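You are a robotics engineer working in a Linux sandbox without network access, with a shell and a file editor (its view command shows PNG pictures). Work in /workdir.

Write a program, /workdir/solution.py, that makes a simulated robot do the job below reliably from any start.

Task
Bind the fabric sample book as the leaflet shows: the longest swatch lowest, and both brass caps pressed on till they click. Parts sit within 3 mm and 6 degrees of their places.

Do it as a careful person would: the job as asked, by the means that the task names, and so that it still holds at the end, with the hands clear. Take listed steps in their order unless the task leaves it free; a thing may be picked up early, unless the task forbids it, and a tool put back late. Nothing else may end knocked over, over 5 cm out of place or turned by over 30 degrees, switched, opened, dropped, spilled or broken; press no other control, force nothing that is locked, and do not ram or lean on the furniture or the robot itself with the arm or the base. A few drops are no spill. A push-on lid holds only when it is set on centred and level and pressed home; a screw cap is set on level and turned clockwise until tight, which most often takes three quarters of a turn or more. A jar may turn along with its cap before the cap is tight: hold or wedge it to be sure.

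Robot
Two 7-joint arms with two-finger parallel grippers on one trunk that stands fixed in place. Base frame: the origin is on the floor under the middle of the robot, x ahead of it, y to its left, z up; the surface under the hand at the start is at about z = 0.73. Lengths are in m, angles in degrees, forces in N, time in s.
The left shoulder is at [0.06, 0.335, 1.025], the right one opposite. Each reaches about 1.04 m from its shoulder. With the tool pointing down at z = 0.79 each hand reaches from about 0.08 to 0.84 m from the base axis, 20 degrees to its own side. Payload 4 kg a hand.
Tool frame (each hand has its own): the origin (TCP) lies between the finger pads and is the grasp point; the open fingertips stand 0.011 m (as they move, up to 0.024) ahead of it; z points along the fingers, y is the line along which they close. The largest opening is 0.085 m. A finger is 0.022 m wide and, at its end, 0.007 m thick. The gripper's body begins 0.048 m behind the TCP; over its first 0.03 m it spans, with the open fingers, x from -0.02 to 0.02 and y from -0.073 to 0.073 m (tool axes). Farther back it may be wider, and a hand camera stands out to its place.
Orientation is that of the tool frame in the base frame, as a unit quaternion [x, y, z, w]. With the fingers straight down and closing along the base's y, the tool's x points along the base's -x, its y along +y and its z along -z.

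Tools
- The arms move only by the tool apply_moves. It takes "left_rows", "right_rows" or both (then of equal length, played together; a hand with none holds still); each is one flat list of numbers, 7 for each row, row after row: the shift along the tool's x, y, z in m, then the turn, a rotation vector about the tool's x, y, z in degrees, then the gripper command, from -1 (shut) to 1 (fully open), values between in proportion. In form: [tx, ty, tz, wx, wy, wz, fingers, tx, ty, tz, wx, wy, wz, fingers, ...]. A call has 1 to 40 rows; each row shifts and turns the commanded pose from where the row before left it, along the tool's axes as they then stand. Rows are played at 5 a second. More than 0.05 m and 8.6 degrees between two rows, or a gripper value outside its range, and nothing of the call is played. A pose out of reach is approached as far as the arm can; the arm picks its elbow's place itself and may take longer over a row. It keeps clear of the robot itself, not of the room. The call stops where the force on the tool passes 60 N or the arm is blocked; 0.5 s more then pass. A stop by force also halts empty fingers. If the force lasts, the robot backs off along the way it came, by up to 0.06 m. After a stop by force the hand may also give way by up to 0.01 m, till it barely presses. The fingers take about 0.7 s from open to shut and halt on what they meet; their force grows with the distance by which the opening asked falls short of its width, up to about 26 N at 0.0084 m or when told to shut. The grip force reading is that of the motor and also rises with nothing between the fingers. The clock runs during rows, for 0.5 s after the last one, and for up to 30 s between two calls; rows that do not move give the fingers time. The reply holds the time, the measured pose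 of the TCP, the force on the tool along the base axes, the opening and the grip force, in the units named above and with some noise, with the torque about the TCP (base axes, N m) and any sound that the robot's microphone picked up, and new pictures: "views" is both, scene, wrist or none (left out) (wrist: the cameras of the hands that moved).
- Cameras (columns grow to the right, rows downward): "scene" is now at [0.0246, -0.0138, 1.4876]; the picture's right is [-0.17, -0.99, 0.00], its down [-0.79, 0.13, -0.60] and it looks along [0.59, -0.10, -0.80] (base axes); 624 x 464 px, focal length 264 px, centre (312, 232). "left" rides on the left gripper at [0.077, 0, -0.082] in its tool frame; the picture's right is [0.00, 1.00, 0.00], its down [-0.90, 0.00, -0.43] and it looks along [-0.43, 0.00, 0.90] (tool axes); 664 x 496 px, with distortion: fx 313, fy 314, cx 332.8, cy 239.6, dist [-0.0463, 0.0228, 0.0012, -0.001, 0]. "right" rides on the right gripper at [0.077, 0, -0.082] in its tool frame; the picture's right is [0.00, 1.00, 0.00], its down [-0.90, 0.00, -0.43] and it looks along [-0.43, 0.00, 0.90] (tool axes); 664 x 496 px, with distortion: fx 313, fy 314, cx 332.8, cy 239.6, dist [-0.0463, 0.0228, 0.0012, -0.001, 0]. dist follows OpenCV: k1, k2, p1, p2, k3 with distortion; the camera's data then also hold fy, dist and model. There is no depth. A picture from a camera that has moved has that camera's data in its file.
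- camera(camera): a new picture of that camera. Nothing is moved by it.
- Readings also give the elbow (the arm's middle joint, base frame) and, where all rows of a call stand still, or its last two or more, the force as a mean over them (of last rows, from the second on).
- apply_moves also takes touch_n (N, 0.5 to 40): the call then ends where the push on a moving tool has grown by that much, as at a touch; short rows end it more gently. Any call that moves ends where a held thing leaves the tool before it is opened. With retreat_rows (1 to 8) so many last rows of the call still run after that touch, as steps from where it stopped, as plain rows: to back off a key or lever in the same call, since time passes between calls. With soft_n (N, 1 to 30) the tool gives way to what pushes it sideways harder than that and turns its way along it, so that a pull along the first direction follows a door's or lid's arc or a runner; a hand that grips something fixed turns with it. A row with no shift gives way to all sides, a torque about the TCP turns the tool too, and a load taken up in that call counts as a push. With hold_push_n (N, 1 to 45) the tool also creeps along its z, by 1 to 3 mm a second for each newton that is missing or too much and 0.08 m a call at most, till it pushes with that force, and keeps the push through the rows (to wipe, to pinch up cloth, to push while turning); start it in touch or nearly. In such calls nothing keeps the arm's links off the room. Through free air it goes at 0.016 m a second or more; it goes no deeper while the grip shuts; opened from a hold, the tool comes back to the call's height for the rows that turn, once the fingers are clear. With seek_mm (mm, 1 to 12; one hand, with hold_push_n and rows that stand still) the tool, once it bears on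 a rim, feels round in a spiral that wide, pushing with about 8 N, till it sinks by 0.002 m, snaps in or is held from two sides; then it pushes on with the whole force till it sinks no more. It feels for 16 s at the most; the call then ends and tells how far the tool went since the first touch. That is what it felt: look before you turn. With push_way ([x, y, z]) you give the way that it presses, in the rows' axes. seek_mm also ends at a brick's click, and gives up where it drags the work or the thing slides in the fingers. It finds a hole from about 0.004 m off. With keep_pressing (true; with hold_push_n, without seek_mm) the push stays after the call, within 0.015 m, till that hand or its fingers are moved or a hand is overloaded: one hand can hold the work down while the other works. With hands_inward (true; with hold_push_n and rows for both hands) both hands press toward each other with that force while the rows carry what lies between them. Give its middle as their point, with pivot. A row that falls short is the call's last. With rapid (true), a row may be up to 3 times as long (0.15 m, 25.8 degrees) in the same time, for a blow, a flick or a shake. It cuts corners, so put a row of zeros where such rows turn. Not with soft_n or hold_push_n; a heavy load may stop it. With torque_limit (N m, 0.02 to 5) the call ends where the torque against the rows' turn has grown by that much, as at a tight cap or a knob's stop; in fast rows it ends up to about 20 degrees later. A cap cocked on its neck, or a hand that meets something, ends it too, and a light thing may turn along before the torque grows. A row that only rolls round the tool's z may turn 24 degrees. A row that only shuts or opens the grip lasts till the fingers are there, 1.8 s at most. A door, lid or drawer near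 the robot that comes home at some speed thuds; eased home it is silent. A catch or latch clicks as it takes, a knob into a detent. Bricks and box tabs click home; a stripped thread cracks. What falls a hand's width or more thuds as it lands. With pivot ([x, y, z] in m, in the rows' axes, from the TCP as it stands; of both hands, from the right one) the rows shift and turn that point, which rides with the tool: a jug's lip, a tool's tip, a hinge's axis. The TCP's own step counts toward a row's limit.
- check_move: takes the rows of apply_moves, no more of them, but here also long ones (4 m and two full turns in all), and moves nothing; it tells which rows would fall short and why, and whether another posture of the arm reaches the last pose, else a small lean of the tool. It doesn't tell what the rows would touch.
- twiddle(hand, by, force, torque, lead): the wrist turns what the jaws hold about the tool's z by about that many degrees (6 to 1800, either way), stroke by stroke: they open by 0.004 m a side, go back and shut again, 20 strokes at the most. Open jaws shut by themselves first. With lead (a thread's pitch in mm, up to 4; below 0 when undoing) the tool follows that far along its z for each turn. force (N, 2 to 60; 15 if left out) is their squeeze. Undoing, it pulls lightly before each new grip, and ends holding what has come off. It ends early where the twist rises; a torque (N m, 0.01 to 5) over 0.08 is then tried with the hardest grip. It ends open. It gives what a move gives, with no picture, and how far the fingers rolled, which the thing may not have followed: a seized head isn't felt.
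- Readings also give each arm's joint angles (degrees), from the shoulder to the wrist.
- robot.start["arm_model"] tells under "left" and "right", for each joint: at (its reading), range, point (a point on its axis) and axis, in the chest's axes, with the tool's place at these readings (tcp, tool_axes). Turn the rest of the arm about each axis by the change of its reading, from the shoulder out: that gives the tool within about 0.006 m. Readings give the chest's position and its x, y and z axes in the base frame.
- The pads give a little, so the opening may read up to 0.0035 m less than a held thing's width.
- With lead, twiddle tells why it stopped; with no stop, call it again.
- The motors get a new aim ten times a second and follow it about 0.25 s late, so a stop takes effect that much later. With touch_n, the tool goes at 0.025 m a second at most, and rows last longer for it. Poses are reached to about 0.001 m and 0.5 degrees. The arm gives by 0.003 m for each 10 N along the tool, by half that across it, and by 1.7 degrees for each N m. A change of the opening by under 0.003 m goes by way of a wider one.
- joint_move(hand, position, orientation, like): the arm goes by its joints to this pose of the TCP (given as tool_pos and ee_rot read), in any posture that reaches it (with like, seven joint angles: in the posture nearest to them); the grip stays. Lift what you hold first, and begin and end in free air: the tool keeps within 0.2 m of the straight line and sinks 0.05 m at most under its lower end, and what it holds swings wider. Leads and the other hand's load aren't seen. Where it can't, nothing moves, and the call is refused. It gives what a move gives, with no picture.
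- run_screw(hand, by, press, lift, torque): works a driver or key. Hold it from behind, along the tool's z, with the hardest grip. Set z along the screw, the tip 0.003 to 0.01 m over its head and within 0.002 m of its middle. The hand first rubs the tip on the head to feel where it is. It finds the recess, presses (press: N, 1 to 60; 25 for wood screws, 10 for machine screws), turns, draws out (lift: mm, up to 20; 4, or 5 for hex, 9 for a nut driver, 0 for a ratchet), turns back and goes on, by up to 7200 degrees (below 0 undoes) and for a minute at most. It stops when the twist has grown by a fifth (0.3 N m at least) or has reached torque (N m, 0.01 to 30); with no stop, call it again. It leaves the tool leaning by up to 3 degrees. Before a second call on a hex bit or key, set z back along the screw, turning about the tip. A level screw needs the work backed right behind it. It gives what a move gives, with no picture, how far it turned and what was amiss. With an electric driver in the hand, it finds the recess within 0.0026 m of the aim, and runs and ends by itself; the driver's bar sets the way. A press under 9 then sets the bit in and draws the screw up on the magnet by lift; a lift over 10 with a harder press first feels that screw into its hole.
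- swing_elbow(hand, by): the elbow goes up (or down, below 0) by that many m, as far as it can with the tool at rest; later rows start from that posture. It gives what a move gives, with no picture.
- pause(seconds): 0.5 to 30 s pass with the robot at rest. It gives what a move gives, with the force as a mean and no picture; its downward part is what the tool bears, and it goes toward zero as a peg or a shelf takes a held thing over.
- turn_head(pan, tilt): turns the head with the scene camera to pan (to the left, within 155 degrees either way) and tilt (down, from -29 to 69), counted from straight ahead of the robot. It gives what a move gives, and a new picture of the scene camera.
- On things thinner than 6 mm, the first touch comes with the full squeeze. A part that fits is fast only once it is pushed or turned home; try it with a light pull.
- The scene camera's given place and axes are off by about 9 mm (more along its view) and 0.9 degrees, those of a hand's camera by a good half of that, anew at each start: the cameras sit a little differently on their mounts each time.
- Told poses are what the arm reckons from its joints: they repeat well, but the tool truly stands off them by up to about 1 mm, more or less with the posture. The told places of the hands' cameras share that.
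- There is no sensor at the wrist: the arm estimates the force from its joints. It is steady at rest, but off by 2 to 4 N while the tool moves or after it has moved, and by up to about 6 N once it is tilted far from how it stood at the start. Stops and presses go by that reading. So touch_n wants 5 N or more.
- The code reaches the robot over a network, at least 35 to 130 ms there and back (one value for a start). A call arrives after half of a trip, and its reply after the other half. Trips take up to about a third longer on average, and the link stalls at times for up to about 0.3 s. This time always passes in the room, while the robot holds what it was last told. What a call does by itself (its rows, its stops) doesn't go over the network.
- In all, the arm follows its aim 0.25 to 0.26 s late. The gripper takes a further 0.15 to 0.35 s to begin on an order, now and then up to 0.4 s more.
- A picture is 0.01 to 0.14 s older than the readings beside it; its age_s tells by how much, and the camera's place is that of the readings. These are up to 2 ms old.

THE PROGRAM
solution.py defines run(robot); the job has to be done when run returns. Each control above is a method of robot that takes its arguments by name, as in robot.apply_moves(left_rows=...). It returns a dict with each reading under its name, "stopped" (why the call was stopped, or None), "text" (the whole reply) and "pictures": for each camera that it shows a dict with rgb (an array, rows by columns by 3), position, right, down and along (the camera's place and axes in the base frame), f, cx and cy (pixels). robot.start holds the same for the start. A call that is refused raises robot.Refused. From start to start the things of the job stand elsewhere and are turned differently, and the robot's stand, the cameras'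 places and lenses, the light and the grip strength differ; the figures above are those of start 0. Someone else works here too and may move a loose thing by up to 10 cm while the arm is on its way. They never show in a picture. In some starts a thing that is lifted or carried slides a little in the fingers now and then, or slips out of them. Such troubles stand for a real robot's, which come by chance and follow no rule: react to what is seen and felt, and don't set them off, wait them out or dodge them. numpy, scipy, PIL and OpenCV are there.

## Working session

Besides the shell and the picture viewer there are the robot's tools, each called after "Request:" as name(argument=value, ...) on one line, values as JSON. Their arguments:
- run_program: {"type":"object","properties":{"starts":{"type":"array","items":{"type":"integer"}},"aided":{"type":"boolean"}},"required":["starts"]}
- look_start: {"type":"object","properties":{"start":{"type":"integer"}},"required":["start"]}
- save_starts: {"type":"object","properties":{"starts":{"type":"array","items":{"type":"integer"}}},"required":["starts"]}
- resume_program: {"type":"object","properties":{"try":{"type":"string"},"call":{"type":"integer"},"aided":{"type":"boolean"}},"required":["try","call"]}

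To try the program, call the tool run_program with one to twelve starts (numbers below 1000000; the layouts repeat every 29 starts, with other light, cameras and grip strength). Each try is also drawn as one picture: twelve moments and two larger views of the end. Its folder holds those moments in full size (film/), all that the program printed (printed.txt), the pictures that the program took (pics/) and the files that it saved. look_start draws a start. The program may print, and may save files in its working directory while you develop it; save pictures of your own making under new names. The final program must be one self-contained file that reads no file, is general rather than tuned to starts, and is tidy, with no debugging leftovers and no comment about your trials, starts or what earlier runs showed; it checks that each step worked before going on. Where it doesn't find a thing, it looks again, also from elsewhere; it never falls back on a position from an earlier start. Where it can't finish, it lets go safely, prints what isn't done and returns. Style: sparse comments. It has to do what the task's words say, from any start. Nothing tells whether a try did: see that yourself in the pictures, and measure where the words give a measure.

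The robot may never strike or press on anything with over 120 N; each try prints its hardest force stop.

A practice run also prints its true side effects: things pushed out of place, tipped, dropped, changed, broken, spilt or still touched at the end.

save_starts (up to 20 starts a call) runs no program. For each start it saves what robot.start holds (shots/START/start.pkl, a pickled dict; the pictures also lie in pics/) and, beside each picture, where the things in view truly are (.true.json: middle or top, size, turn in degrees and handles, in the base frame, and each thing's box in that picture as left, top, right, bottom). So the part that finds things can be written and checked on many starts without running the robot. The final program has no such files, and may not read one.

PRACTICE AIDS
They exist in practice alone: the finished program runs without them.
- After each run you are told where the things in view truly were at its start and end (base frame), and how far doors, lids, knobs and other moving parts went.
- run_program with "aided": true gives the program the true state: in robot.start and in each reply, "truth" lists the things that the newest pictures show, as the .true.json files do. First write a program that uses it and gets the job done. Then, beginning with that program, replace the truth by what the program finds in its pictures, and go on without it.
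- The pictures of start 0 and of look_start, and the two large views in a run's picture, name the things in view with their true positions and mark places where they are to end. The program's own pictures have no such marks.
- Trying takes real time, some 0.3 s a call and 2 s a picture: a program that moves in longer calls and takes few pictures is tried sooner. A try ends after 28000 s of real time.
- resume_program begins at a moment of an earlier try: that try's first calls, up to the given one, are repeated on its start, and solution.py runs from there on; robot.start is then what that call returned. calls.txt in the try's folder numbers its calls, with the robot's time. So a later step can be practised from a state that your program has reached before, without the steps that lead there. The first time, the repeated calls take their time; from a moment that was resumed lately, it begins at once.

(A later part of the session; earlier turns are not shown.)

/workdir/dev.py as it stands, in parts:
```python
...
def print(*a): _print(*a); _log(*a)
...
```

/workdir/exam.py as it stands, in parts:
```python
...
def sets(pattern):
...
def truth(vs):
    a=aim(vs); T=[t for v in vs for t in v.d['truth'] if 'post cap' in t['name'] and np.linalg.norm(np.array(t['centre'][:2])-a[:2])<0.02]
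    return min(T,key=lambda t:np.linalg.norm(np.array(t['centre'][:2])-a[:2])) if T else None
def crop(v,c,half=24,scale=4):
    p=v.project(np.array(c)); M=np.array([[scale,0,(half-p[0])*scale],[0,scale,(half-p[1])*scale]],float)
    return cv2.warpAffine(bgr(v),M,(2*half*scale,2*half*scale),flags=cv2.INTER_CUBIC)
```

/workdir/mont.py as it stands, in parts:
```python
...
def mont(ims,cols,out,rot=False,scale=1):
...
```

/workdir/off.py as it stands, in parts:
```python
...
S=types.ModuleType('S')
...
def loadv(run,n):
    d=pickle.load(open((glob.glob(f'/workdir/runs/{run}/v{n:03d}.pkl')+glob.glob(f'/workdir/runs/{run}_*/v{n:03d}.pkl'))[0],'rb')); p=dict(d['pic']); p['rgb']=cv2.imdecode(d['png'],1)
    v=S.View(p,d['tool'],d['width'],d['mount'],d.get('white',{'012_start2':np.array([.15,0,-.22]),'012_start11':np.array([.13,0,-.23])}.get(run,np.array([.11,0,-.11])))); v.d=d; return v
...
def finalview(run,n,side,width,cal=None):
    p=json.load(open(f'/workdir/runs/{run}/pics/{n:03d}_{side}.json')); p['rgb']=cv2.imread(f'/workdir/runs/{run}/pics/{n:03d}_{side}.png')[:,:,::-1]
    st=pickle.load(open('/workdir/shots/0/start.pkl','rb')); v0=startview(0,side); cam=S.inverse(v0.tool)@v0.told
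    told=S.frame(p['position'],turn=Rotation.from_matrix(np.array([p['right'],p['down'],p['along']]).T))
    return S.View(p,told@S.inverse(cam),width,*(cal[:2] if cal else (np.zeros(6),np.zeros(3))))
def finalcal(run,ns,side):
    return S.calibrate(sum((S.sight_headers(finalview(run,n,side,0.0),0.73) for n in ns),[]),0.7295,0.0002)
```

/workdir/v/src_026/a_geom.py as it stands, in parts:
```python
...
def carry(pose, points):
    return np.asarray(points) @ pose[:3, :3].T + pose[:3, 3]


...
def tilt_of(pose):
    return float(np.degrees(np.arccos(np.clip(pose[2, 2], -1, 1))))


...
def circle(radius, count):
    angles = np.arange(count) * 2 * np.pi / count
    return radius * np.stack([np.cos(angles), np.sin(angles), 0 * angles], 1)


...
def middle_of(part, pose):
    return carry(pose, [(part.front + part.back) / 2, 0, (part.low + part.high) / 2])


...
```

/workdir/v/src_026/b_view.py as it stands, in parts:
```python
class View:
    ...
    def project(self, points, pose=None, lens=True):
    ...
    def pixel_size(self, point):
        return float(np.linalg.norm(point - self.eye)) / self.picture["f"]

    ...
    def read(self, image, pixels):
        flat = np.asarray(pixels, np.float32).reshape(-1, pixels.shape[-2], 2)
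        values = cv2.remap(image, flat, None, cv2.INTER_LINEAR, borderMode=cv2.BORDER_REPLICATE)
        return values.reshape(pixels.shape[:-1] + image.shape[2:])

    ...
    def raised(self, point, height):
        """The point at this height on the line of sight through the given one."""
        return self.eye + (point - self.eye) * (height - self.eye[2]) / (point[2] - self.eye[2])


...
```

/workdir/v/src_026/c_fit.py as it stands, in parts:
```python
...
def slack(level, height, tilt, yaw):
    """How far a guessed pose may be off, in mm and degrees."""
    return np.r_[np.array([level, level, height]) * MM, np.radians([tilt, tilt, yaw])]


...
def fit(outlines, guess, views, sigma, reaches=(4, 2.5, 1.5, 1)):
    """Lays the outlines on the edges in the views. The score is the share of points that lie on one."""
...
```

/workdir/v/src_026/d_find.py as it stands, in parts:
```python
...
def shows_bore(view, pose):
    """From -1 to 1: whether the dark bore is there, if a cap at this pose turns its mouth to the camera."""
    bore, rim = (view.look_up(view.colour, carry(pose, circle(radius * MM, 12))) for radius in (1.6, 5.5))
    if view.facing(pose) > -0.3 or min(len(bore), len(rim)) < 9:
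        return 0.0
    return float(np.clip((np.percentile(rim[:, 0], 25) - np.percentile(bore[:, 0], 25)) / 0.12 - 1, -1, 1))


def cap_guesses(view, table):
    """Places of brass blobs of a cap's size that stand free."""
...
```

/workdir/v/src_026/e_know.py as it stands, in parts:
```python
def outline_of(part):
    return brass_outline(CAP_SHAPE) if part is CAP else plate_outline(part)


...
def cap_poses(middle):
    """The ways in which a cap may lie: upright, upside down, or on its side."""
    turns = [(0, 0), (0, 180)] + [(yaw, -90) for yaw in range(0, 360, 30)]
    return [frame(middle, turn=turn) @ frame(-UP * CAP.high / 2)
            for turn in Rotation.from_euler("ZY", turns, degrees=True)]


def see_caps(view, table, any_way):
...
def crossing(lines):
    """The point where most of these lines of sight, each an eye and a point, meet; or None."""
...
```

```bash
cd /workdir && sed -n 330,620p src/h_job.py; cat dev.py; cat build.sh
```

```text
        for _ in range(10):
            pose = self.locate(part)
            _, grasp = self.plan(self.hands, part, pose, seat_of())
            seen = self.confirm(self.go_over(grasp).look() if grasp else self.view_of(pose), part, pose)
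            if seen is None:
                continue
            if not is_near(seen, pose, 4 * MM, 4):
                self.remember(part, seen)
                continue
            cost, grasp = self.plan([grasp.hand] if grasp else self.hands, part, seen, seat_of())
            if not self.is_wedged(cost):
                self.go_over(grasp)
                return grasp
            self.make_room(part, seen)
        raise Trouble(f"the {part.name} could not be made ready to take")

    def is_wedged(self, cost):
        """Whether to make room first: the best grasp has a high cost, or grasps keep failing."""
        return cost >= (DOUBTFUL if len(self.shifts) < 3 else HOPELESS) or len(self.tried) > 2 * len(self.shifts) + 2

    def make_room(self, part, pose):
        """Slides the book away from a wedged layer, or pushes the layer or cap to a freer place."""
        @functools.lru_cache(maxsize=None)
        def cost_after(mover, *shift):
            if part is CAP:
                return hemming(pose[:3, 3] + shift, self.obstacles())
            self.board = shifted(board, shift) if mover is POSTS else board
            return self.plan(self.hands, part, pose if mover is POSTS else shifted(pose, shift), self.seat())[0]

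        far_side = np.array([self.bounds[1, 0], pose[1, 3], self.hand.table])
        foot = see_leaflet(self.view_of(frame(far_side)), self.hand.table, far_side)
        if foot:
            self.fixtures[-1] = leaflet_at(foot - 6 * MM, self.hand.table)
        self.look_at_book()
        self.forget(part, pose)
        if part is CAP:
            pose, self.troubled = frame(middle_of(CAP, pose) - UP * CAP.high / 2, yaw_of(self.board)), True
        board = self.board
        by_book, by_part = self.loose() + self.fixtures + [(part, pose)], self.solids() + self.fixtures
        options = list(shoves(self.hands, part, pose, by_part, self.bounds))
        options += [] if part is CAP else book_slides(self.hands, board, by_book, self.bounds)
        choice = choose_shift(options, {POSTS: top_points(by_book), part: top_points(by_part)}, self.shifts, cost_after)
        self.board = board
        self.remember(part, pose)
        self.shifts.append(choice and choice[0])
        if choice:
            print(f"Making room around the {part.name}.")
            grasp, shift = choice
            if grasp.part is POSTS:
                self.slide(grasp, shift, 0.0)
                self.board = shifted(board, shift)
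            else:
                self.slide(grasp, shift, RUN_UP)
                self.remember(part, shifted(pose, shift))

    def slide(self, grasp, shift, run_up):
        """Goes down to the grasp and moves sideways with shut fingers."""
        hand, way = self.go_over(grasp), shift / np.linalg.norm(shift)
        hand.move(shifted(grasp.tool, UP * 16 * MM), 1 * MM, 0.02)
        if hand.feel(shifted(grasp.tool, -UP * 2.5 * MM)) > 6 * MM:
            raise Trouble("the fingers met something while making room")
        hand.move(shifted(hand.pose, UP * 1.2 * MM), 0.7 * MM)
        hand.set_fingers(0.0)
        hand.step(shifted(hand.pose, shift + run_up * way), 0.005, touch_n=12)
        hand.set_fingers(grasp.opening)
        hand.step(shifted(hand.pose, -2 * MM * way))
        hand.rise()

    def grab(self, grasp):
        """Feels its way down to the grasp and closes the fingers."""
        hand, part = grasp.hand, grasp.part
        self.grasp = grasp
        self.tried.append(grasp.tool)
        self.remember(part, grasp.lying)
        near = shifted(grasp.tool, UP * 18 * MM)
        if hand.pose[2, 3] > near[2, 3] and hand.feel(near, 10) > 12 * MM:
            raise Trouble(f"the hand met something on its way to the {part.name}")
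        hand.move(near, 1 * MM, 0.02)
        if hand.feel(grasp.tool) > 4 * MM:
            raise Trouble(f"the fingers met something beside the {part.name}")
        hand.set_fingers(2 * part.half - 4 * MM if part in SWATCHES else 0.0)
        across = min(np.ptp(carry(inverse(grasp.tool) @ grasp.lying, corners_of(part))[:, 1]), 2 * part.half)
        least, most = across - (0.45 if part in SWATCHES else 3) * MM, 2 * part.half + 2.5 * MM
        if not (hand.grips(part) and least < hand.width < most):
            hand.set_fingers(grasp.opening)
            raise Trouble(f"the fingers did not get the {part.name}")
        hand.load, hand.held = part, inverse(hand.pose) @ grasp.lying
        self.forget(part, grasp.lying)

    def see_load(self, view):
        """Measures how the part now sits in the fingers; it may have slid along them or tipped."""
        hand, part = self.hand, self.hand.load
        pivot = frame([0, 0, finger_reach(hand.width) - 8 * MM])
        slides = sorted(grid((0, -0.006, 0.006, -0.012, 0.012), (0, -12, 12, -25, 25), (0, -0.006, 0.006)),
                        key=lambda slide: np.linalg.norm(slide * [1, 0.0005, 1]))
        guesses = [view.tool @ pivot @ frame([x, 0, z], turn=Rotation.from_euler("y", pitch, degrees=True))
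                   @ inverse(pivot) @ hand.held for x, pitch, z in slides]
        sigma = slack(3, 1, 2, 1) if part is CAP else slack(3, 3, 2 if part is BAR else 5, 2)
        found = refit(view, part, guesses, sigma, known=part in SWATCHES)
        if not found:
            raise Trouble(f"the {part.name} was not seen in the fingers")
        found = steadied(view, part, found, guesses[0], 5 if part in SWATCHES else 2)
        before, hand.held = hand.held, inverse(view.tool) @ found.pose
        view.paint(view.clear, carry(found.pose, corners_of(part)))
        return gap(before, hand.held), angle_between(before, hand.held)

    def carrying(self, pose):
        """The tool's pose that brings its load to this pose; a slight tilt is left as it is."""
        hand = self.hand
        tool = pose @ inverse(hand.held)
        heading, lean, roll = hand.angles(tool)
        turn = frame(turn=attitude(heading, lean, np.sign(roll) * max(abs(roll) - 3, 0)))
        return shifted(turn, pose[:3, 3] - carry(turn, hand.held[:3, 3]))

    def set_down(self, pose):
        """Lowers the load onto the level of this pose, opens and rises."""
        hand, part = self.hand, self.hand.load
        tool = self.carrying(pose)
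        tool = shifted(tool, UP * (carry(pose, corners_of(part))[:, 2].min() + 1 * MM - hand.lowest(tool)))
        if hand.feel(tool, 9) > 5 * MM:
            hand.wriggle()
            hand.feel(tool, 9)
        hand.let_go(2 * part.half + (6 if part is CAP else 12) * MM)
        hand.rise()

    def make_safe(self):
        """Puts back what the hand holds, or else sets it down where it is, and lifts the hand clear."""
        hand, part = self.hand, self.hand.load
        with contextlib.suppress(Trouble):
            if part:
                place = self.grasp.lying
                place = place if part is CAP else self.homes.get(part, frame(place[:3, 3], yaw_of(place)))
                hand.travel(self.carrying(place))
                self.set_down(place)
                self.remember(part, place)
        with contextlib.suppress(Trouble):
            if hand.load:
                self.set_down(shifted(hand.pose @ hand.held, UP * (hand.table - hand.lowest(hand.pose))))
            hand.rise()

    # Binding

    def line_up(self, seat_of):
        """Stops short of the posts, where one picture shows both them and the load, then goes over them."""
        hand = self.hand
        for _ in range(4):
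            expected = seat_of()
            hand.travel(self.carrying(expected @ frame([-0.03, 0, 0])))
            view = hand.look()
            _, tipped = self.see_load(view)
            if not self.find_posts(view):
                if not self.take_in(view, [BOARD]):
                    self.make_safe()
                    self.search(BOARD)
                    raise Trouble("the board had moved")
            elif tipped < 8 and gap(expected, seat_of()) < 6 * MM:
                over = frame([*seat_of()[:2, 3], self.board[2, 3] + POST_HEIGHT + 5 * MM], yaw_of(seat_of()))
                hand.move(self.carrying(over), 0.6 * MM, 0.02)
                return over
        raise Trouble(f"the {hand.load.name} could not be lined up with the posts")

    def enter(self, seat_of, depth):
        """Lowers the load until the posts are in it."""
        hand = self.hand
        for _ in range(4):
            over = self.line_up(seat_of)
            hand.feel(self.carrying(shifted(over, -UP * (5 * MM + depth))), 9)
            before = hand.held
            slid, tipped = self.see_load(hand.look())
            if slid < 2 * MM and tipped < 4:
                hand.held = before
            off = (hand.pose @ hand.held - over)[:3, 3]
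            if np.linalg.norm(off[:2]) < 2.2 * MM or off[2] < -8 * MM:
                return
            print(f"The {hand.load.name} missed the post; lining it up again.")
        raise Trouble(f"the {hand.load.name} did not go onto the post")

    def misfit(self, view, part):
        """How far the part stands above its seat on the posts; None if it is not on them."""
        seat = self.seat()
        found = refit(view, part, [shifted(seat, UP * rise) for rise in (0, 0.006, 0.012, 0.02)], slack(2, 4, 4, 2))
        if not found:
            return None
        off = inverse(seat) @ found.pose
        return off[2, 3] if np.linalg.norm(off[:2, 3]) < 2.5 * MM and abs(yaw_of(off)) < 4 else None

    def is_seated(self, part):
        """Looks whether the part lies on the stack, and feels if that is in doubt."""
        view = self.view_of(self.board)
        if not self.find_posts(view):
            if part in self.take_in(view, [part, BOARD]):
                return False
            view = self.look_at_book()
        rise = self.misfit(view, part)
        if rise is None:
            self.take_in(view, [part])
            return False
        if rise > 2.5 * MM:
            rise = self.push(carry(self.seat(), [-0.02 if part is not BAR else 0, 0, part.high]), rise, 8)
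        return rise < 2.5 * MM

    def lay(self, part, attempt):
        if attempt and not self.lying.get(part) and self.is_seated(part):
            return
        self.grab(self.approach(part, self.seat))
        if not self.grasp.direct:
            raise Trouble("it has to be laid on its rest and taken anew")
        self.enter(self.seat, 7 * MM)
        self.set_down(self.seat())
        if not self.is_seated(part):
            raise Trouble("it does not lie on the stack")

    def pressing_pose(self, hand, point, heading):
        """The shut fingers, as upright as the arm's reach allows, with their lowest edge on the point."""
        poses = [poking(point, heading, lean) for lean in range(0, 46, 5)]
        return min(poses, key=lambda pose: hand.strain(pose) + hand.angles(pose)[1] / 100)

    def push(self, point, rise, force):
        """Presses on the point with shut fingers; gives how far above it they stayed."""
        hand = self.hand
        pose = self.pressing_pose(hand, point, wrap(yaw_of(self.board), 180))
        hand.travel(pose, 0.0)
        hand.move(shifted(pose, UP * (rise + 5 * MM)), 0.7 * MM, 0.02)
        hand.feel(pose)
        hand.press(force)
        rise = hand.lowest(hand.pose) - point[2]
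        hand.rise()
        return rise

    def has_cap(self, index):
        """Looks whether a cap sits on this post."""
        self.capped = self.capped - {index}
        for _ in range(2):
            view = self.view_of(self.board)
            for capped in (self.capped | {index}, self.capped):
                if self.find_posts(view, capped):
                    self.capped = capped
                    self.take_in(view, [CAP])
                    return index in capped
            if not self.take_in(view, [BOARD]):
                self.search(BOARD)
        raise Trouble("the posts were not found")

    def cap(self, index, attempt):
        def seat_of():
            return frame(self.seat(index)[:3, 3], wrap(yaw_of(self.board), 180))

        if not (attempt and self.has_cap(index)):
            self.grab(self.approach(CAP, seat_of))
            hand = self.hand
            self.clicks = self.heard("snap", "click")
            self.enter(seat_of, 5 * MM)
            hand.press(15)
            hand.let_go(2 * CAP.half + 6 * MM)
            hand.rise()
        for force in (20, 28, 36):
            if not self.has_cap(index):
                raise Trouble("the cap is not on its post")
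            if self.heard("snap", "click") > self.clicks:
                return
            self.push(carry(seat_of(), UP * CAP.high), 3 * MM, force)
        raise Trouble("no click was heard")

    def tighten(self, index, _):
        if self.has_cap(index):
            self.push(carry(self.seat(index), UP * CAP.high), 3 * MM, 25)
        else:
            self.cap(index, 0)


def run(robot):
    binder = Binder(robot)
    try:
        binder.bind()
        print("The book is bound.")
    except Trouble as trouble:
        binder.finish()
        print(f"Not finished: {trouble}. Not on the posts: {', '.join(binder.missing()) or 'nothing'}.")


# ---- development logging ----
import pickle as _pk, time as _tm
_T = {"n": 0, "truth": {}}
_LOG = open("log.txt", "w", buffering=1)
_print = print
def _log(*a): _print(*a, file=_LOG)
def print(*a): _print(*a); _log(*a)
def _d(P):
    return f"{np.round(P[:3, 3] * 1000, 1)} {np.round(rotation(P).as_euler('ZYX', degrees=True), 1)}"
class _Robot:
    def __init__(s, r): s.r = r; s.start = r.start; s.Refused = r.Refused; s.calls = 0
    def apply_moves(s, **k):
        o = s.r.apply_moves(**k); s.calls += 1
        h = "left" if "left_rows" in k else "right"
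        ex = [l for l in o["text"].splitlines() if l.startswith("heard") or "short" in l]
        if o["stopped"] or ex or "hold_push_n" in k:
            _log(f"  [{s.calls}] {h} stop={'TOUCH' if 'as was asked' in (o['stopped'] or '') else (o['stopped'] or '')[:110]} {[e[:150] for e in ex]} at {o[h + '_tool_pos']} F={o[h + '_force']} w={o[h + '_gripper_width']}")
        _T["clock"] = o["clock"]
        return o
    def check_move(s, **k):
        o = s.r.check_move(**k); s.calls += 1
        if "short" in o["text"]: _log("  CHECK", o["text"][:220])
        return o
    def joint_move(s, **k):
        s.calls += 1; _log("  JOINT_MOVE", k["hand"]); return s.r.joint_move(**k)
    def camera(s, **k):
        o = s.r.camera(**k); s.calls += 1; _T["last"] = o.get("truth", []); _T["call"] = s.calls
        for t in _T["last"]:
            old = _T["truth"].setdefault(t["name"], [])
            c = np.array(t["centre"])
            if not any(np.linalg.norm(c - q) < 0.006 for q in old):
                if len(old) >= (2 if "post cap" in t["name"] or "rest" in t["name"] else 1) and c[2] < 0.775 and "adopt" in _T: _log("  MOVED", t["name"], old[-1], "->", c, t["yaw"] + 90, t.get("tilt"))
                old.append(c)
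        return o
_look = Hand.look
def look(self):
    v = _look(self); _T["n"] += 1
    import inspect
    who = inspect.stack()[1].function
    if who == "look_from": who = [f.function for f in inspect.stack()[2:4] if f.function != "<listcomp>"][0]
    ok, jpg = cv2.imencode(".png", np.asarray(v.picture["rgb"]))
    _pk.dump(dict(pic={k: x for k, x in v.picture.items() if k != "rgb"}, png=jpg, tool=v.tool, width=v.width, mount=self.mount, white=self.white, table=self.table, truth=_T["last"], held=self.held, load=self.load and self.load.name, who=who), open(f"v{_T['n']:03d}.pkl", "wb"))
    _log(f" v{_T['n']} [{_T['call']}] {self.side} {who} t={_T['clock']} j={[int(j) for j in self.joints]}")
    return v
Hand.look = look
def _wrap(cls, name, show):
    f = getattr(cls, name)
    def g(self, *a, **k):
        r = f(self, *a, **k); _T[name] = 1; _log("   ", name, show(self, r, *a)); return r
    setattr(cls, name, g)
def _tr(key):
    return [(t["centre"], t["yaw"] + 90, t.get("tilt")) for t in _T["last"] if key.split()[-1 if "swatch" not in key else 0] in t["name"] and "leg" not in t["name"]]
_wrap(Binder, "adopt", lambda s, r, h, v, m, w, t: f"{h.side} {np.round(m[:3]*1000,1)} {np.round(np.degrees(m[3:]),2)} table {t:.4f} known {[(p.name.split()[0], len(x)) for p, x in s.lying.items()]} board {s.board is not None and _d(s.board)}")
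_wrap(Binder, "approach", lambda s, r, p, se: f"{p.name} {r.hand.side} {_d(r.lying)} ang {np.round(r.hand.angles(r.tool))} open {r.opening:.3f} back {-carry(inverse(r.lying) @ r.tool, [0, 0, 0.022])[0] * 1000:.0f} room {clearance(r.tool, r.opening, 2 * p.half, s.obstacles()) * 1000:.1f} {'' if r.direct else 'HOME '}truth {_tr(p.name)}")
_wrap(Binder, "confirm", lambda s, r, v, p, q: f"{p.name} {r is not None and _d(r)}")
_wrap(Binder, "slide", lambda s, r, g, sh, u: f"{g.part.name} {g.hand.side} ang {np.round(g.hand.angles(g.tool))} wanted {np.round(sh[:2] * 1000)} went {np.round((g.hand.pose - g.tool)[:2, 3] * 1000)}")
_wrap(Binder, "see_load", lambda s, r, v: f"slid {r[0]*1000:.1f} tipped {r[1]:.1f} at {_d(v.tool @ s.hand.held)} truth {_tr(s.hand.load.name)}")
_wrap(Binder, "find_posts", lambda s, r, v, *a: f"{r} {a} {_d(s.board)}")
_wrap(Binder, "misfit", lambda s, r, v, p: f"{r if r is None else round(r*1000,1)}")
_wrap(Hand, "feel", lambda s, r, g, *a: f"short {r*1000:.1f} off {np.round((s.pose - g)[:2, 3]*1000, 1)}")
_wrap(Binder, "push", lambda s, r, *a: f"{r*1000:.1f}")
_sf = Hand.set_fingers
def set_fingers(self, o):
    w = self.width; _sf(self, o)
    if o < w: _log(f"    shut to {o:.4f}: {self.width}")
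Hand.set_fingers = set_fingers
_run = run
def run(robot):
    np.set_printoptions(suppress=True)
    t0 = _tm.process_time(); r = _Robot(robot)
    _run(r); print("calls", r.calls, "pictures", _T["n"], "cpu", round(_tm.process_time() - t0), "clock", _T["clock"])

# ---- practice: let go of the load at a random moment of the carry ----
_DROPS = {}
_RNG = np.random.default_rng(0)
_play, _line_up = Hand.play, Binder.line_up
def line_up(self, seat_of):
    key = (self.hand.load.name, len(self.capped))
    left = _T.setdefault("drops", {}).setdefault(key, _DROPS.get(key[0].split()[-1], 0))
    _T["drop"] = None
    if left > 0 and _RNG.random() < left:
        _T["drops"][key] -= 1
        _T["drop"] = int(_RNG.choice([0, 1, 1, 1, 1, 1, 2]))
        if "zone" in _DROPS:
            _T["drop"] = None
            h = self.hand; h.rise(); part = h.load
            a, b = h.pose, h.above(self.carrying(seat_of() @ frame([-0.03, 0, 0])))
            want = _RNG.uniform(*_DROPS["zone"]) * MM
            for u in np.linspace(0, 1, 60):
                P = frame((1 - u) * a[:3, 3] + u * b[:3, 3], turn=attitude(*((1 - u) * h.angles(a) + u * h.angles(b))))
                if abs(middle_of(part, inverse(self.board) @ P @ h.held)[1]) < want: break
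            h.travel(P); h.let_go(2 * part.half + 0.012); h.play([np.zeros(6)] * 3)
            raise Trouble(f"PRACTICE drop of the {part.name} {want * 1000:.0f} mm aside")
    elif left < 1: _T["drops"][key] = 0
    try: return _line_up(self, seat_of)
    finally: _T["drop"] = None
def play(self, rows, **o):
    if self.load and _T.get("drop") is not None and not o:
        _T["drop"] -= 1
        if _T["drop"] < 0:
            _T["drop"] = None
            k = int(_RNG.integers(0, len(rows)))
            f = [2 * (self.opening if i < k else 2 * self.load.half + 0.012) / 0.085 - 1 for i in range(len(rows) + 2)]
            rows = list(rows) + [np.zeros(6)] * 2
            self.note(self.robot.apply_moves(**{self.side + "_rows": [float(v) for r, g in zip(rows, f) for v in (*r, g)]}))
            name, self.load, self.opening = self.load.name, None, self.width
            raise Trouble(f"PRACTICE drop of the {name} in row {k} of {len(rows) - 2}")
    return _play(self, rows, **o)
Hand.play, Binder.line_up = play, line_up
def _mouth(P): return f"mid {np.round(middle_of(CAP, P) * 1000, 1)} tilt {tilt_of(P):.0f} mouth {np.degrees(np.arctan2(-P[1, 2], -P[0, 2])):.0f}"
_wrap(Binder, "examine_cap", lambda s, r, p: f"{r is not None and _mouth(r)} truth {_tr('post cap')}")
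_ct = choose_turnover
def choose_turnover(*a):
    r = _ct(*a)
    if r[1] is None: _log("    turnover NONE"); return r
    _, g, P = r; _log(f"    turnover cost {r[0]:.1f} {g.hand.side} pick {np.round(g.hand.angles(g.tool))} open {g.opening:.3f} release {np.round(g.hand.angles(P @ inverse(g.lying) @ g.tool))} {_mouth(P)}"); return r
_run2 = run
def run(robot):
    global _RNG
    _RNG = np.random.default_rng(int(np.asarray(robot.start["pictures"]["left"]["rgb"]).sum()) + _SEED)
    _run2(robot)
#!/bin/bash
# ./build.sh [final | "{'cap': 2}" [seed]]
cd /workdir; cat src/[a-z]_*.py > solution.py
if [ "$1" != final ]; then cat dev.py >> solution.py; echo "_DROPS = ${1:-{\}}; _SEED = ${2:-0}" >> solution.py; fi
python -c "import ast;ast.parse(open('solution.py').read())"; wc -l solution.py
```

```bash
cd /workdir && ls runs | tail -40; for r in runs/02[1-5]_*; do if [ -f $r/log.txt ]; then echo $r $(grep -c "^    examine_cap" $r/log.txt); fi; done; grep -h -B5 "^    examine_cap" runs/025_start27/log.txt | head -40; cat exam.py
```

```text
015_start8
016_start30
016_start4
016_start60
016_start90
017_start101
017_start102
017_start103
017_start104
018_start4
019_start25
019_start31
019_start32
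019_start33
020_start31
021_start25
021_start31
021_start4
022_start10
022_start13
022_start20
022_start26
022_start4
023_start10
023_start13
023_start26
024_start16
024_start22
024_start3
024_start9
025_start12
025_start27
025_start3
025_start5
026_start1105
026_start2106
026_start3107
026_start4108
026_start5109
026_start6110
runs/021_start25 2
runs/021_start31 2
runs/021_start4 0
runs/022_start10 0
runs/022_start13 13
runs/022_start20 4
runs/022_start26 2
runs/022_start4 2
runs/023_start10 2
runs/023_start13 2
runs/023_start26 4
runs/024_start16 8
runs/024_start22 9
runs/024_start3 14
runs/024_start9 7
runs/025_start12 14
runs/025_start27 15
runs/025_start3 9
runs/025_start5 8
    find_posts True (set(),) [717.6  64.8 741.3] [1.9 0.  0. ]
 v49 [274] right examine_cap t=349.9 j=[83, 51, 30, 82, -2, 40, -63]
 v50 [277] right examine_cap t=352.3 j=[93, 47, 28, 89, 5, 39, -78]
 v51 [280] right examine_cap t=354.5 j=[71, 53, 23, 73, 4, 41, -62]
 v52 [283] right examine_cap t=356.4 j=[80, 41, 28, 104, 7, 24, -67]
    examine_cap mid [442.3 179.2 736.7] tilt 0 mouth -180 truth [([0.442, 0.179, 0.736], 99.0, 0), ([0.512, 0.179, 0.74], 156.0, 0)]
--
 v56 [306] left examine_cap t=382.3 j=[34, 42, 13, 97, 5, 17, -31]
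 v57 [309] left examine_cap t=384.0 j=[46, 36, 20, 115, 5, 8, -37]
 v58 [312] left examine_cap t=385.9 j=[16, 39, 5, 105, 9, 11, -21]
 v59 [315] left examine_cap t=387.8 j=[26, 49, 8, 80, 6, 26, -27]
 v60 [318] left examine_cap t=389.8 j=[45, 48, 15, 85, 6, 27, -41]
    examine_cap mid [660.8 115.4 737.3] tilt 177 mouth 88 truth [([0.659, 0.116, 0.736], 137.0, 180), ([0.512, 0.179, 0.74], 156.0, 0)]
--
    feel short -0.4 off [-0.5  0.5]
 v61 [335] right examine_cap t=422.2 j=[81, 54, 26, 73, 2, 44, -68]
 v62 [338] right examine_cap t=424.0 j=[93, 51, 28, 81, 2, 43, -77]
 v63 [341] right examine_cap t=426.1 j=[72, 58, 24, 64, 2, 46, -62]
 v64 [344] right examine_cap t=428.0 j=[80, 44, 28, 98, 5, 28, -66]
    examine_cap mid [448.3 218.6 737.5] tilt 92 mouth -0 truth [([0.447, 0.219, 0.737], 178.0, 88), ([0.512, 0.179, 0.74], 156.0, 0)]
--
    feel short -0.7 off [-0.6 -0.4]
 v65 [359] right examine_cap t=452.3 j=[76, 48, 16, 82, 15, 41, -76]
 v66 [362] right examine_cap t=454.0 j=[88, 45, 19, 88, 16, 41, -87]
 v67 [365] right examine_cap t=456.1 j=[66, 52, 14, 72, 14, 43, -68]
 v68 [368] right examine_cap t=458.0 j=[74, 39, 20, 104, 20, 27, -77]
    examine_cap mid [443.3 179.3 736.4] tilt 0 mouth -180 truth [([0.443, 0.179, 0.736], 115.0, 0), ([0.512, 0.179, 0.74], 156.0, 0)]
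--
 v73 [398] left examine_cap t=493.7 j=[47, 40, 14, 101, 18, 19, -54]
 v74 [401] left examine_cap t=495.4 j=[64, 35, 23, 116, 18, 13, -64]
 v75 [404] left examine_cap t=497.3 j=[34, 35, 11, 112, 22, 10, -46]
 v76 [407] left examine_cap t=499.4 j=[36, 46, 5, 86, 19, 27, -49]
 v77 [410] left examine_cap t=501.3 j=[53, 47, 11, 84, 18, 32, -61]
    examine_cap False truth [([0.716, 0.08, 0.789], 200.0, 0), ([0.512, 0.179, 0.74], 156.0, 0)]
 v78 [413] left search t=503.9 j=[56, 38, 11, 86, 18, 39, -61]
 v79 [418] right examine_cap t=513.3 j=[70, 53, 20, 74, 8, 41, -65]
 v80 [421] right examine_cap t=515.0 j=[83, 49, 23, 85, 8, 38, -75]
 v81 [424] right examine_cap t=517.2 j=[61, 58, 17, 61, 6, 46, -58]
 v82 [427] right examine_cap t=519.1 j=[68, 44, 22, 96, 10, 26, -62]
    examine_cap mid [512.2 178.8 740.8] tilt 0 mouth -180 truth [([0.716, 0.08, 0.789], 200.0, 0), ([0.512, 0.179, 0.74], 156.0, 0)]
from off import *
import re,os
def sets(pattern):
    out=[]
    for d in sorted(glob.glob('runs/'+pattern)):
        run=os.path.basename(d); ns=[]
        for l in open(d+'/log.txt'):
            m=re.match(r' v(\d+) \[\d+\] \w+ (\w+)',l)
            if m: ns=ns+[int(m[1])] if m[2]=='examine_cap' else []
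            elif l.strip().startswith('examine_cap') and ns: out.append((run,ns)); ns=[]
            elif l.startswith('Trying'): ns=[]
    return out
def aim(vs):
    L=[(v.eye,v.eye+v.pose[:3,2]) for v in vs[:1]]
    return vs[0].eye+vs[0].pose[:3,2]*0.2
def truth(vs):
    a=aim(vs); T=[t for v in vs for t in v.d['truth'] if 'post cap' in t['name'] and np.linalg.norm(np.array(t['centre'][:2])-a[:2])<0.02]
    return min(T,key=lambda t:np.linalg.norm(np.array(t['centre'][:2])-a[:2])) if T else None
def crop(v,c,half=24,scale=4):
    p=v.project(np.array(c)); M=np.array([[scale,0,(half-p[0])*scale],[0,scale,(half-p[1])*scale]],float)
    return cv2.warpAffine(bgr(v),M,(2*half*scale,2*half*scale),flags=cv2.INTER_CUBIC)
```

```bash
cd /workdir && cat > t34.py <<'EOF'
from exam import *
import time
cases=[]
for run,ns in sets('02[2-5]_*'):
    vs=[loadv(run,n) for n in ns]; t=truth(vs)
    if t is None or t['centre'][2]>0.785: continue
    cases.append((run,ns,t['centre'],t.get('tilt'),t['yaw']))
pickle.dump(cases,open('capcases.pkl','wb'))
print(len(cases))
import collections
print(collections.Counter(int(round((c[3] or 0)/30)*30) for c in cases))
EOF
python t34.py; sed -n 1,400p runs/026_start3107/calls.txt | sed -n '395,400p'; ls runs/026_start3107/pics | tail -60 | grep png | tr '\n' ' '; cat runs/026_start3107/printed.txt
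```

```text
79
Counter({0: 50, 90: 20, 180: 7, 30: 1, 150: 1})
395 429.3 s apply_moves
396 430.6 s apply_moves
397 431.8 s apply_moves
398 433.4 s apply_moves
399 433.4 s check_move
400 435.8 s apply_moves
513_right.png 516_right.png 519_right.png 522_right.png 525_right.png 528_right.png 532_right.png 535_right.png 538_right.png 551_right.png 554_right.png 557_right.png 560_right.png 564_right.png 567_right.png 582_right.png 586_right.png 589_right.png 592_right.png 611_right.png 614_right.png 617_right.png 620_right.png 637_right.png 640_right.png 643_right.png 646_right.png 656_right.png 661_right.png 669_right.png Trying again to press a cap on till it clicks: the fingers did not get the post cap.
Trying again to press a cap on till it clicks: the post cap slipped out of the fingers.
Trying again to press a cap on till it clicks: the cap is not on its post.
Trying again to press a cap on till it clicks: the fingers did not get the post cap.
The book is bound.
```

```bash
cd /workdir && cat > t35.py <<'EOF'
from exam import *
cases=pickle.load(open('capcases.pkl','rb'))
run='026_start3107'; cal=finalcal(run,(43,46,50,53,57,60),'right')
rows=[[finalview(run,n,'right',0.085,cal) for n in (416,419,422)]]
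caps=S.see_caps(rows[0][0],cal[2],True); cs=[S.middle_of(S.CAP,caps[0].pose)]
sel=[c for c in cases if c[3] and 60<c[3]<120][::5]+[c for c in cases if not c[3]][::17]
for run,ns,c,t,y in sel:
    rows.append([loadv(run,n) for n in ns][:3]); cs.append(c); print(run,ns,c,t)
ims=[]
for vs,c in zip(rows,cs):
    for v in vs:
        ims.append(crop(v,c,22,4))
        p=v.project(np.array(c)); M=np.array([[4,0,(22-p[0])*4],[0,4,(22-p[1])*4]],float)
        b=cv2.warpAffine(v.brass-(v.white[1]-v.white[2]),M,(176,176),flags=cv2.INTER_CUBIC)
        ims.append(cv2.applyColorMap(np.clip(b/1.3*255,0,255).astype(np.uint8),cv2.COLORMAP_JET))
mont(ims,6,'v/a.png')
EOF
python t35.py
```

```text
024_start16 [56, 57, 58, 59, 60] [0.59, -0.198, 0.741] 90
024_start3 [91, 92, 93, 94, 95] [0.61, -0.013, 0.737] 90
024_start3 [121, 122, 123, 124, 125] [0.61, -0.013, 0.737] 90
025_start27 [61, 62, 63, 64] [0.447, 0.219, 0.737] 88
022_start13 [86, 87, 88, 89, 90] [0.474, 0.116, 0.736] 0
024_start16 [81, 82, 83, 84, 85] [0.659, -0.064, 0.78] 0
025_start27 [49, 50, 51, 52] [0.442, 0.179, 0.736] 0
```

View /workdir/v/a.png

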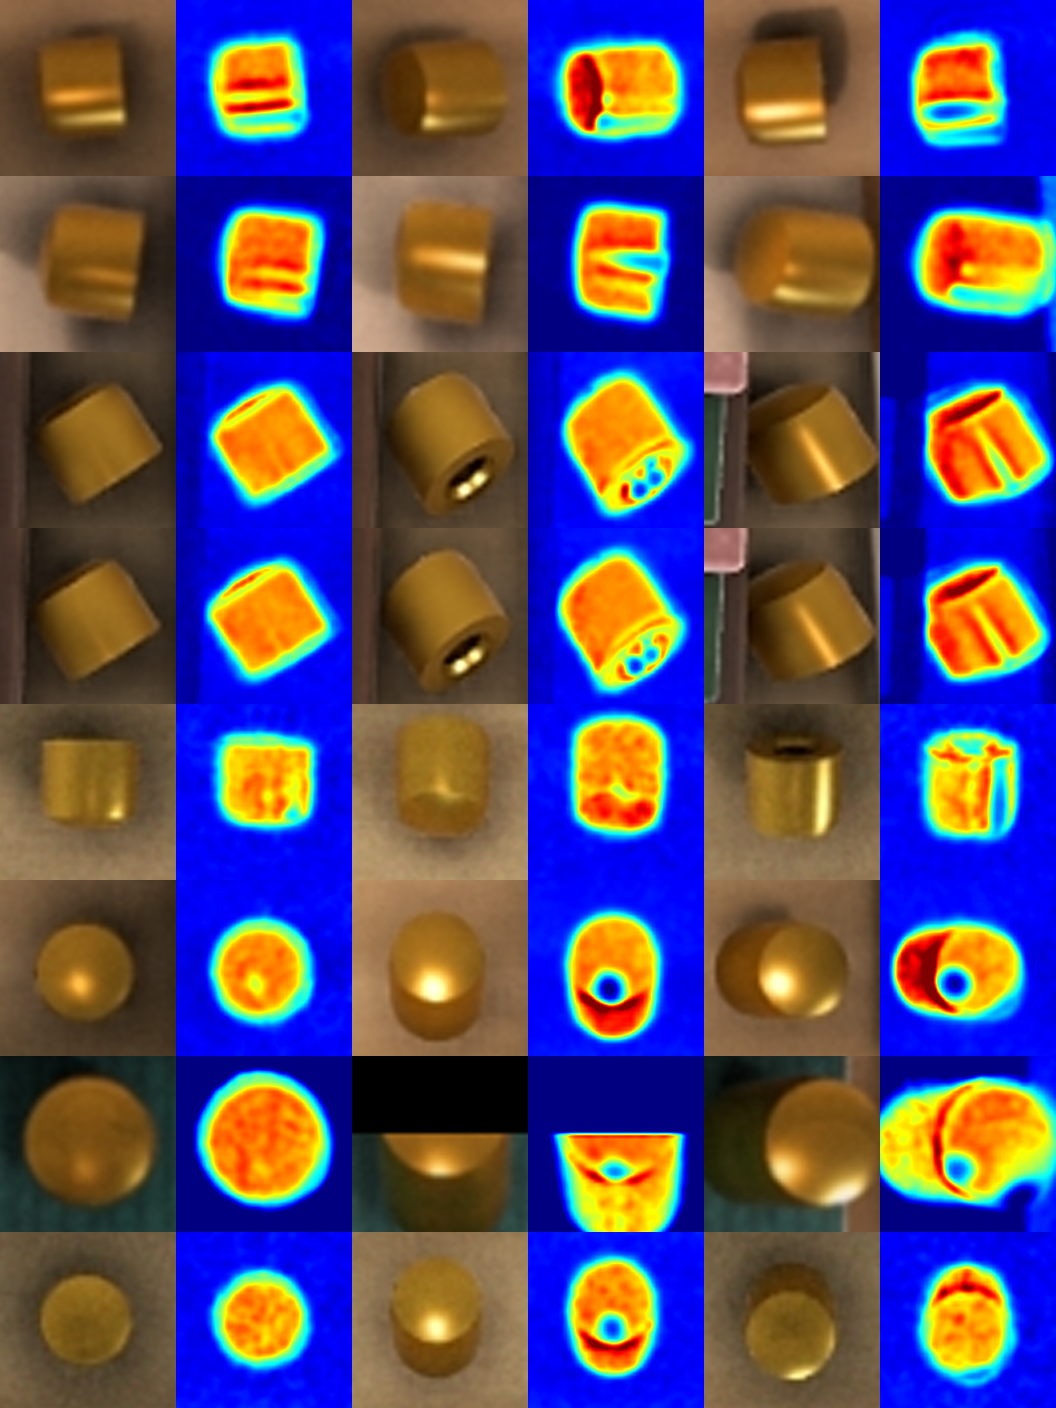

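```bash
cd /workdir && cat > t36.py <<'EOF'
from exam import *
import sys
from multiprocessing import Pool
cases=pickle.load(open('capcases.pkl','rb'))
def getviews(case):
    run,ns=case[:2]
    if run.startswith('026'):
        cal=pickle.load(open('cal3107.pkl','rb')); return [finalview(run,n,'right',0.085,cal) for n in ns],cal[2]
    vs=[loadv(run,n) for n in ns]; return vs,vs[0].d['table']
def work(case):
    vs,table=getviews(case); near=np.array(case[2],float)
    lines=[]
    for view in vs:
        pts=[view.raised(p+S.UP*8*S.MM,near[2]) for p in S.cap_guesses(view,table)]
        pts.sort(key=lambda p:np.linalg.norm(p-near))
        lines+=[(view.eye,p) for p in pts[:1] if np.linalg.norm(p-near)<0.03]
    middle=S.crossing(lines) if len(lines)>1 else None
    if middle is None: return case,None,None
    poses=[S.fit([S.outline_of(S.CAP)],p,vs,S.slack(3,4,8,10),(3,2,1.5,1.5)).pose for sunk in (0,5*S.MM) for p in S.cap_poses(middle-S.UP*sunk)]
    res=[]
    for P in poses:
        fits=[S.fit([S.outline_of(S.CAP)],P,[v],S.slack(2,0.5,1,2),(2.5,1.2,1)) for v in vs]
        res.append((P,[(f.pose,f.score,S.shows_bore(v,f.pose)) for v,f in zip(vs,fits)]))
    return case,middle,res
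if __name__=='__main__':
    run='026_start3107'; cal=finalcal(run,(43,46,50,53,57,60),'right'); pickle.dump(cal,open('cal3107.pkl','wb'))
    vs=[finalview(run,n,'right',0.085,cal) for n in (416,419,422)]
    c=S.middle_of(S.CAP,S.see_caps(vs[0],cal[2],True)[0].pose)
    cases.append((run,[416,419,422],list(c),90,0))
    with Pool(2) as p: out=p.map(work,cases,1)
    pickle.dump(out,open('caphyp.pkl','wb'))
EOF
time OMP_NUM_THREADS=1 python t36.py
```

```text
real	0m45.572s
user	1m22.197s
sys	0m1.513s
```

```bash
cd /workdir && cat > t37.py <<'EOF'
from t36 import *
out=pickle.load(open('caphyp.pkl','rb'))
SURF=np.vstack([S.circle(r,48)+S.UP*z for z,r in S.CAP_SHAPE])
def cover(view,pose,middle,thr,soft):
    steps=np.arange(-40,41)*0.4*S.MM/view.pixel_size(middle)
    centre=view.project(S.middle_of(S.CAP,pose))
    pix=centre+np.stack(np.meshgrid(steps,steps),-1)
    b=view.read(view.brass,pix); clear=view.read(view.clear,pix)>0.99
    mask=np.zeros(b.shape,np.uint8)
    hull=cv2.convexHull(np.round(((view.project(S.carry(pose,SURF))-centre)/(steps[1]-steps[0])+40)*16).astype(np.int32))
    cv2.fillConvexPoly(mask,hull,1,shift=4)
    if not (clear&(mask>0)).any() or not (clear&(mask==0)).any(): return 0
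    ground,core=np.median(b[(mask==0)&clear]),np.median(b[(mask>0)&clear])
    brassy=(b>ground+thr*(core-ground))&clear
    inside=(mask>0)&clear
    if soft:
        near=cv2.dilate(mask,np.ones((11,11),np.uint8))>0
        brassy&=near
    return (brassy&inside).sum()/max((brassy|inside).sum(),1)
rows=[]
for case,middle,res in out:
    if res is None: print('none',case); continue
    vs,table=getviews(case)
    R=[]
    for P,fits in res:
        R.append((S.tilt_of(P),np.degrees(np.arctan2(-P[1,2],-P[0,2])),np.mean([s+0.3*b for _,s,b in fits]),
          *[np.mean([cover(v,Q,middle,thr,soft) for v,(Q,_,_) in zip(vs,fits)]) for thr,soft in ((0.3,1),(0.4,1),(0.5,1))]))
    rows.append((case,np.array(R)))
pickle.dump(rows,open('capmer.pkl','wb'))
EOF
time OMP_NUM_THREADS=1 python t37.py; cat > t38.py <<'EOF'
import pickle,numpy as np
rows=pickle.load(open('capmer.pkl','rb'))
def margins(w,col):
    M=[]
    for case,R in rows:
        m=R[:,2]+w*R[:,col]; t=case[3] or 0
        good=np.abs(R[:,0]-t)<35
        M.append((m[good].max() if good.any() else -9)-m[~good].max())
    return np.array(M)
for w,col in [(0,3)]+[(w,c) for c in (3,4,5) for w in (1,2,4)]:
    M=margins(w,col); print(w,col,'wrong',(M<0).sum(),'<.05',(M<.05).sum(),np.round(np.sort(M)[:10],2),'3107',round(M[-1],2))
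for (case,R),a,b in zip(rows,margins(0,3),margins(2,4)):
    if min(a,b)<0.08: print(case[0],case[1],case[3],round(a,2),round(b,2),np.round(R[np.argmax(R[:,2])],2),np.round(R[np.argmax(R[:,2]+2*R[:,4])],2))
EOF
python t38.py
```

```text
0 3 wrong 2 <.05 3 [-0.09 -0.05  0.01  0.05  0.07  0.07  0.07  0.07  0.08  0.08] 3107 -0.05
1 3 wrong 2 <.05 3 [-0.14 -0.05  0.03  0.09  0.09  0.1   0.11  0.12  0.12  0.12] 3107 -0.05
2 3 wrong 2 <.05 3 [-0.19 -0.04  0.05  0.1   0.12  0.13  0.15  0.16  0.16  0.17] 3107 -0.04
4 3 wrong 2 <.05 2 [-0.3  -0.03  0.08  0.12  0.17  0.18  0.2   0.21  0.22  0.22] 3107 -0.03
1 4 wrong 2 <.05 3 [-0.17 -0.05  0.02  0.09  0.09  0.1   0.1   0.11  0.11  0.12] 3107 -0.05
2 4 wrong 2 <.05 3 [-0.25 -0.04  0.03  0.11  0.11  0.13  0.15  0.15  0.15  0.16] 3107 -0.04
4 4 wrong 2 <.05 2 [-0.42 -0.03  0.06  0.13  0.15  0.17  0.2   0.21  0.21  0.22] 3107 -0.03
1 5 wrong 2 <.05 3 [-0.17 -0.05  0.02  0.07  0.09  0.09  0.1   0.1   0.11  0.11] 3107 -0.05
2 5 wrong 2 <.05 3 [-0.25 -0.04  0.02  0.08  0.1   0.12  0.13  0.13  0.13  0.14] 3107 -0.04
4 5 wrong 2 <.05 3 [-0.42 -0.03  0.02  0.1   0.12  0.17  0.17  0.18  0.19  0.2 ] 3107 -0.03
024_start16 [49, 50, 51, 52] 0 0.07 0.16 [   0.81 -177.75    0.98    0.89    0.85    0.8 ] [  2.37 -26.11   0.98   0.89   0.85   0.8 ]
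024_start16 [56, 57, 58, 59, 60] 90 0.07 0.13 [  87.64 -101.4     0.93    0.89    0.86    0.83] [  87.64 -101.4     0.93    0.89    0.86    0.83]
024_start3 [133, 134, 135, 136, 137] 90 0.07 0.15 [  88.56 -138.76    0.94    0.89    0.87    0.84] [  88.56 -138.76    0.94    0.89    0.87    0.84]
024_start9 [72, 73, 74, 75, 76] 90 0.07 0.11 [ 94.81 -74.12   0.96   0.89   0.87   0.82] [ 92.25 -78.26   0.96   0.89   0.87   0.83]
025_start27 [61, 62, 63, 64] 88 0.01 0.03 [ 9.169e+01 -2.000e-02  9.200e-01  9.100e-01  8.800e-01  8.500e-01] [ 9.169e+01 -2.000e-02  9.200e-01  9.100e-01  8.800e-01  8.500e-01]
025_start27 [101, 102, 103, 104] 147 -0.09 -0.25 [21.75 92.4   0.94  0.85  0.86  0.85] [21.75 92.4   0.94  0.85  0.86  0.85]
025_start27 [134, 135, 136, 137] 90 0.05 0.15 [92.57 33.69  0.89  0.91  0.88  0.84] [92.57 33.69  0.89  0.91  0.88  0.84]
025_start5 [77, 78, 79, 80, 81] 90 0.08 0.15 [ 87.56 -71.97   0.96   0.89   0.85   0.81] [ 87.56 -71.97   0.96   0.89   0.85   0.81]
026_start3107 [416, 419, 422] 90 -0.05 -0.04 [  3.85 146.46   0.9    0.88   0.86   0.82] [  3.85 146.46   0.9    0.88   0.86   0.82]
real	0m19.496s
user	0m18.812s
sys	0m0.317s
```

```bash
cd /workdir && cat > t39.py <<'EOF'
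from t36 import *
exec(open('t37.py').read().split("rows=[]")[0].split("\n",1)[1])
for sel in (-1,[i for i,o in enumerate(out) if o[0][1][0]==61 and '27' in o[0][0]][0]):
  case,middle,res=out[sel]; vs,table=getviews(case); print(case,middle,table,[np.round(v.eye,3) for v in vs])
  order=sorted(res,key=lambda r:-np.mean([s+0.3*b for _,s,b in r[1]]))
  for P,fits in order[:9]:
    print(f"tilt {S.tilt_of(P):.0f} mouth {np.degrees(np.arctan2(-P[1,2],-P[0,2])):.0f}",np.round(S.middle_of(S.CAP,P)*1000,1),[round(s,2) for _,s,_ in fits],[round(b,1) for *_,b in fits],[round(cover(v,Q,middle,0.3,1),2) for v,(Q,_,_) in zip(vs,fits)])
case,middle,res=out[-1]; vs,table=getviews(case)
up=max([r for r in res if S.tilt_of(r[0])<30],key=lambda r:np.mean([s for _,s,b in r[1]]))
ly=max([r for r in res if 60<S.tilt_of(r[0])<120],key=lambda r:np.mean([s for _,s,b in r[1]]))
ims=[]
for P,fits in (up,ly):
    for v,(Q,_,_) in zip(vs,fits):
        im=crop(v,middle,22,8); p=v.project(middle)
        h=cv2.convexHull(np.round((v.project(S.carry(Q,SURF))-p+22)*8).astype(np.int32)); cv2.polylines(im,[h],True,(0,255,0),1); ims.append(im)
mont(ims,3,'v/a.png')
EOF
python t39.py
```

```text
('026_start3107', [416, 419, 422], [np.float64(0.5750944783962787), np.float64(-0.2767282790987958), np.float64(0.735819720148145)], 90, 0) [ 0.57559921 -0.27519111  0.73857945] 0.7293297975191058 [array([ 0.575, -0.28 ,  0.928]), array([ 0.574, -0.168,  0.927]), array([ 0.655, -0.279,  0.927])]
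tilt 4 mouth 146 [ 574.9 -276.3  739.6] [0.93, 0.9, 0.86] [0.0, 0.0, 0.0] [np.float64(0.84), np.float64(0.92), np.float64(0.87)]
tilt 10 mouth 129 [ 574.7 -275.7  734.1] [0.85, 0.74, 0.96] [0.0, 0.0, 0.0] [np.float64(0.86), np.float64(0.78), np.float64(0.83)]
tilt 93 mouth -83 [ 574.7 -275.5  737.3] [0.71, 1.0, 0.82] [0.0, 0.0, 0.0] [np.float64(0.83), np.float64(0.95), np.float64(0.86)]
tilt 94 mouth -176 [ 575.9 -276.4  737.4] [0.68, 1.0, 0.75] [0.0, 0.0, 0.0] [np.float64(0.76), np.float64(0.82), np.float64(0.8)]
tilt 92 mouth -177 [ 575.7 -276.6  737.1] [0.69, 1.0, 0.72] [0.0, 0.0, 0.0] [np.float64(0.77), np.float64(0.83), np.float64(0.8)]
tilt 92 mouth -169 [ 576.  -276.2  737.3] [0.66, 0.99, 0.75] [0.0, 0.0, 0.0] [np.float64(0.73), np.float64(0.84), np.float64(0.83)]
tilt 91 mouth -73 [ 574.8 -276.4  735.6] [0.71, 0.96, 0.72] [0.0, 0.0, 0.0] [np.float64(0.83), np.float64(0.93), np.float64(0.84)]
tilt 93 mouth -77 [ 575.9 -275.5  736.4] [0.63, 0.95, 0.77] [0.0, 0.0, 0.0] [np.float64(0.76), np.float64(0.93), np.float64(0.86)]
tilt 94 mouth -84 [ 574.7 -275.3  737.5] [0.53, 1.0, 0.78] [0.0, 0.0, 0.0] [np.float64(0.74), np.float64(0.95), np.float64(0.87)]
('025_start27', [61, 62, 63, 64], [0.447, 0.219, 0.737], 88, 88.0) [0.44899293 0.21851987 0.73897166] 0.7289635560945624 [array([0.449, 0.215, 0.931]), array([0.348, 0.213, 0.931]), array([0.528, 0.214, 0.933]), array([0.447, 0.104, 0.931])]
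tilt 92 mouth -0 [448.3 218.6 737.5] [0.81, 1.0, 0.9, 0.76] [0.0, 0.0, 0.7, 0.0] [np.float64(0.82), np.float64(0.96), np.float64(0.95), np.float64(0.91)]
tilt 3 mouth 124 [449.  218.7 738.3] [0.93, 0.97, 0.86, 0.88] [0.0, 0.0, 0.0, 0.0] [np.float64(0.87), np.float64(0.94), np.float64(0.9), np.float64(0.86)]
tilt 91 mouth 0 [448.3 218.6 737.5] [0.81, 1.0, 0.91, 0.76] [0.0, 0.0, 0.4, 0.0] [np.float64(0.84), np.float64(0.96), np.float64(0.96), np.float64(0.91)]
tilt 3 mouth 121 [448.9 218.8 738.4] [0.94, 0.97, 0.85, 0.71] [0.0, 0.0, 0.0, 0.0] [np.float64(0.87), np.float64(0.94), np.float64(0.9), np.float64(0.85)]
tilt 91 mouth 81 [449.6 217.7 736.4] [0.64, 0.99, 0.94, 0.82] [0.0, 0.0, 0.0, 0.0] [np.float64(0.72), np.float64(0.86), np.float64(0.82), np.float64(0.82)]
tilt 98 mouth 96 [449.7 217.9 737.5] [0.74, 0.97, 0.89, 0.71] [0.0, 0.0, 0.0, 0.0] [np.float64(0.79), np.float64(0.88), np.float64(0.85), np.float64(0.78)]
tilt 87 mouth -178 [450.  218.3 737.3] [0.81, 0.94, 0.93, 0.84] [0.0, -0.8, 0.0, 0.0] [np.float64(0.83), np.float64(0.95), np.float64(0.91), np.float64(0.8)]
tilt 87 mouth -180 [450.1 218.4 737.3] [0.79, 0.94, 0.89, 0.87] [0.0, -0.8, 0.0, 0.0] [np.float64(0.76), np.float64(0.95), np.float64(0.9), np.float64(0.8)]
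tilt 86 mouth 83 [449.3 217.9 737.8] [0.66, 1.0, 0.93, 0.59] [0.0, 0.0, 0.0, 0.0] [np.float64(0.74), np.float64(0.9), np.float64(0.84), np.float64(0.77)]
```

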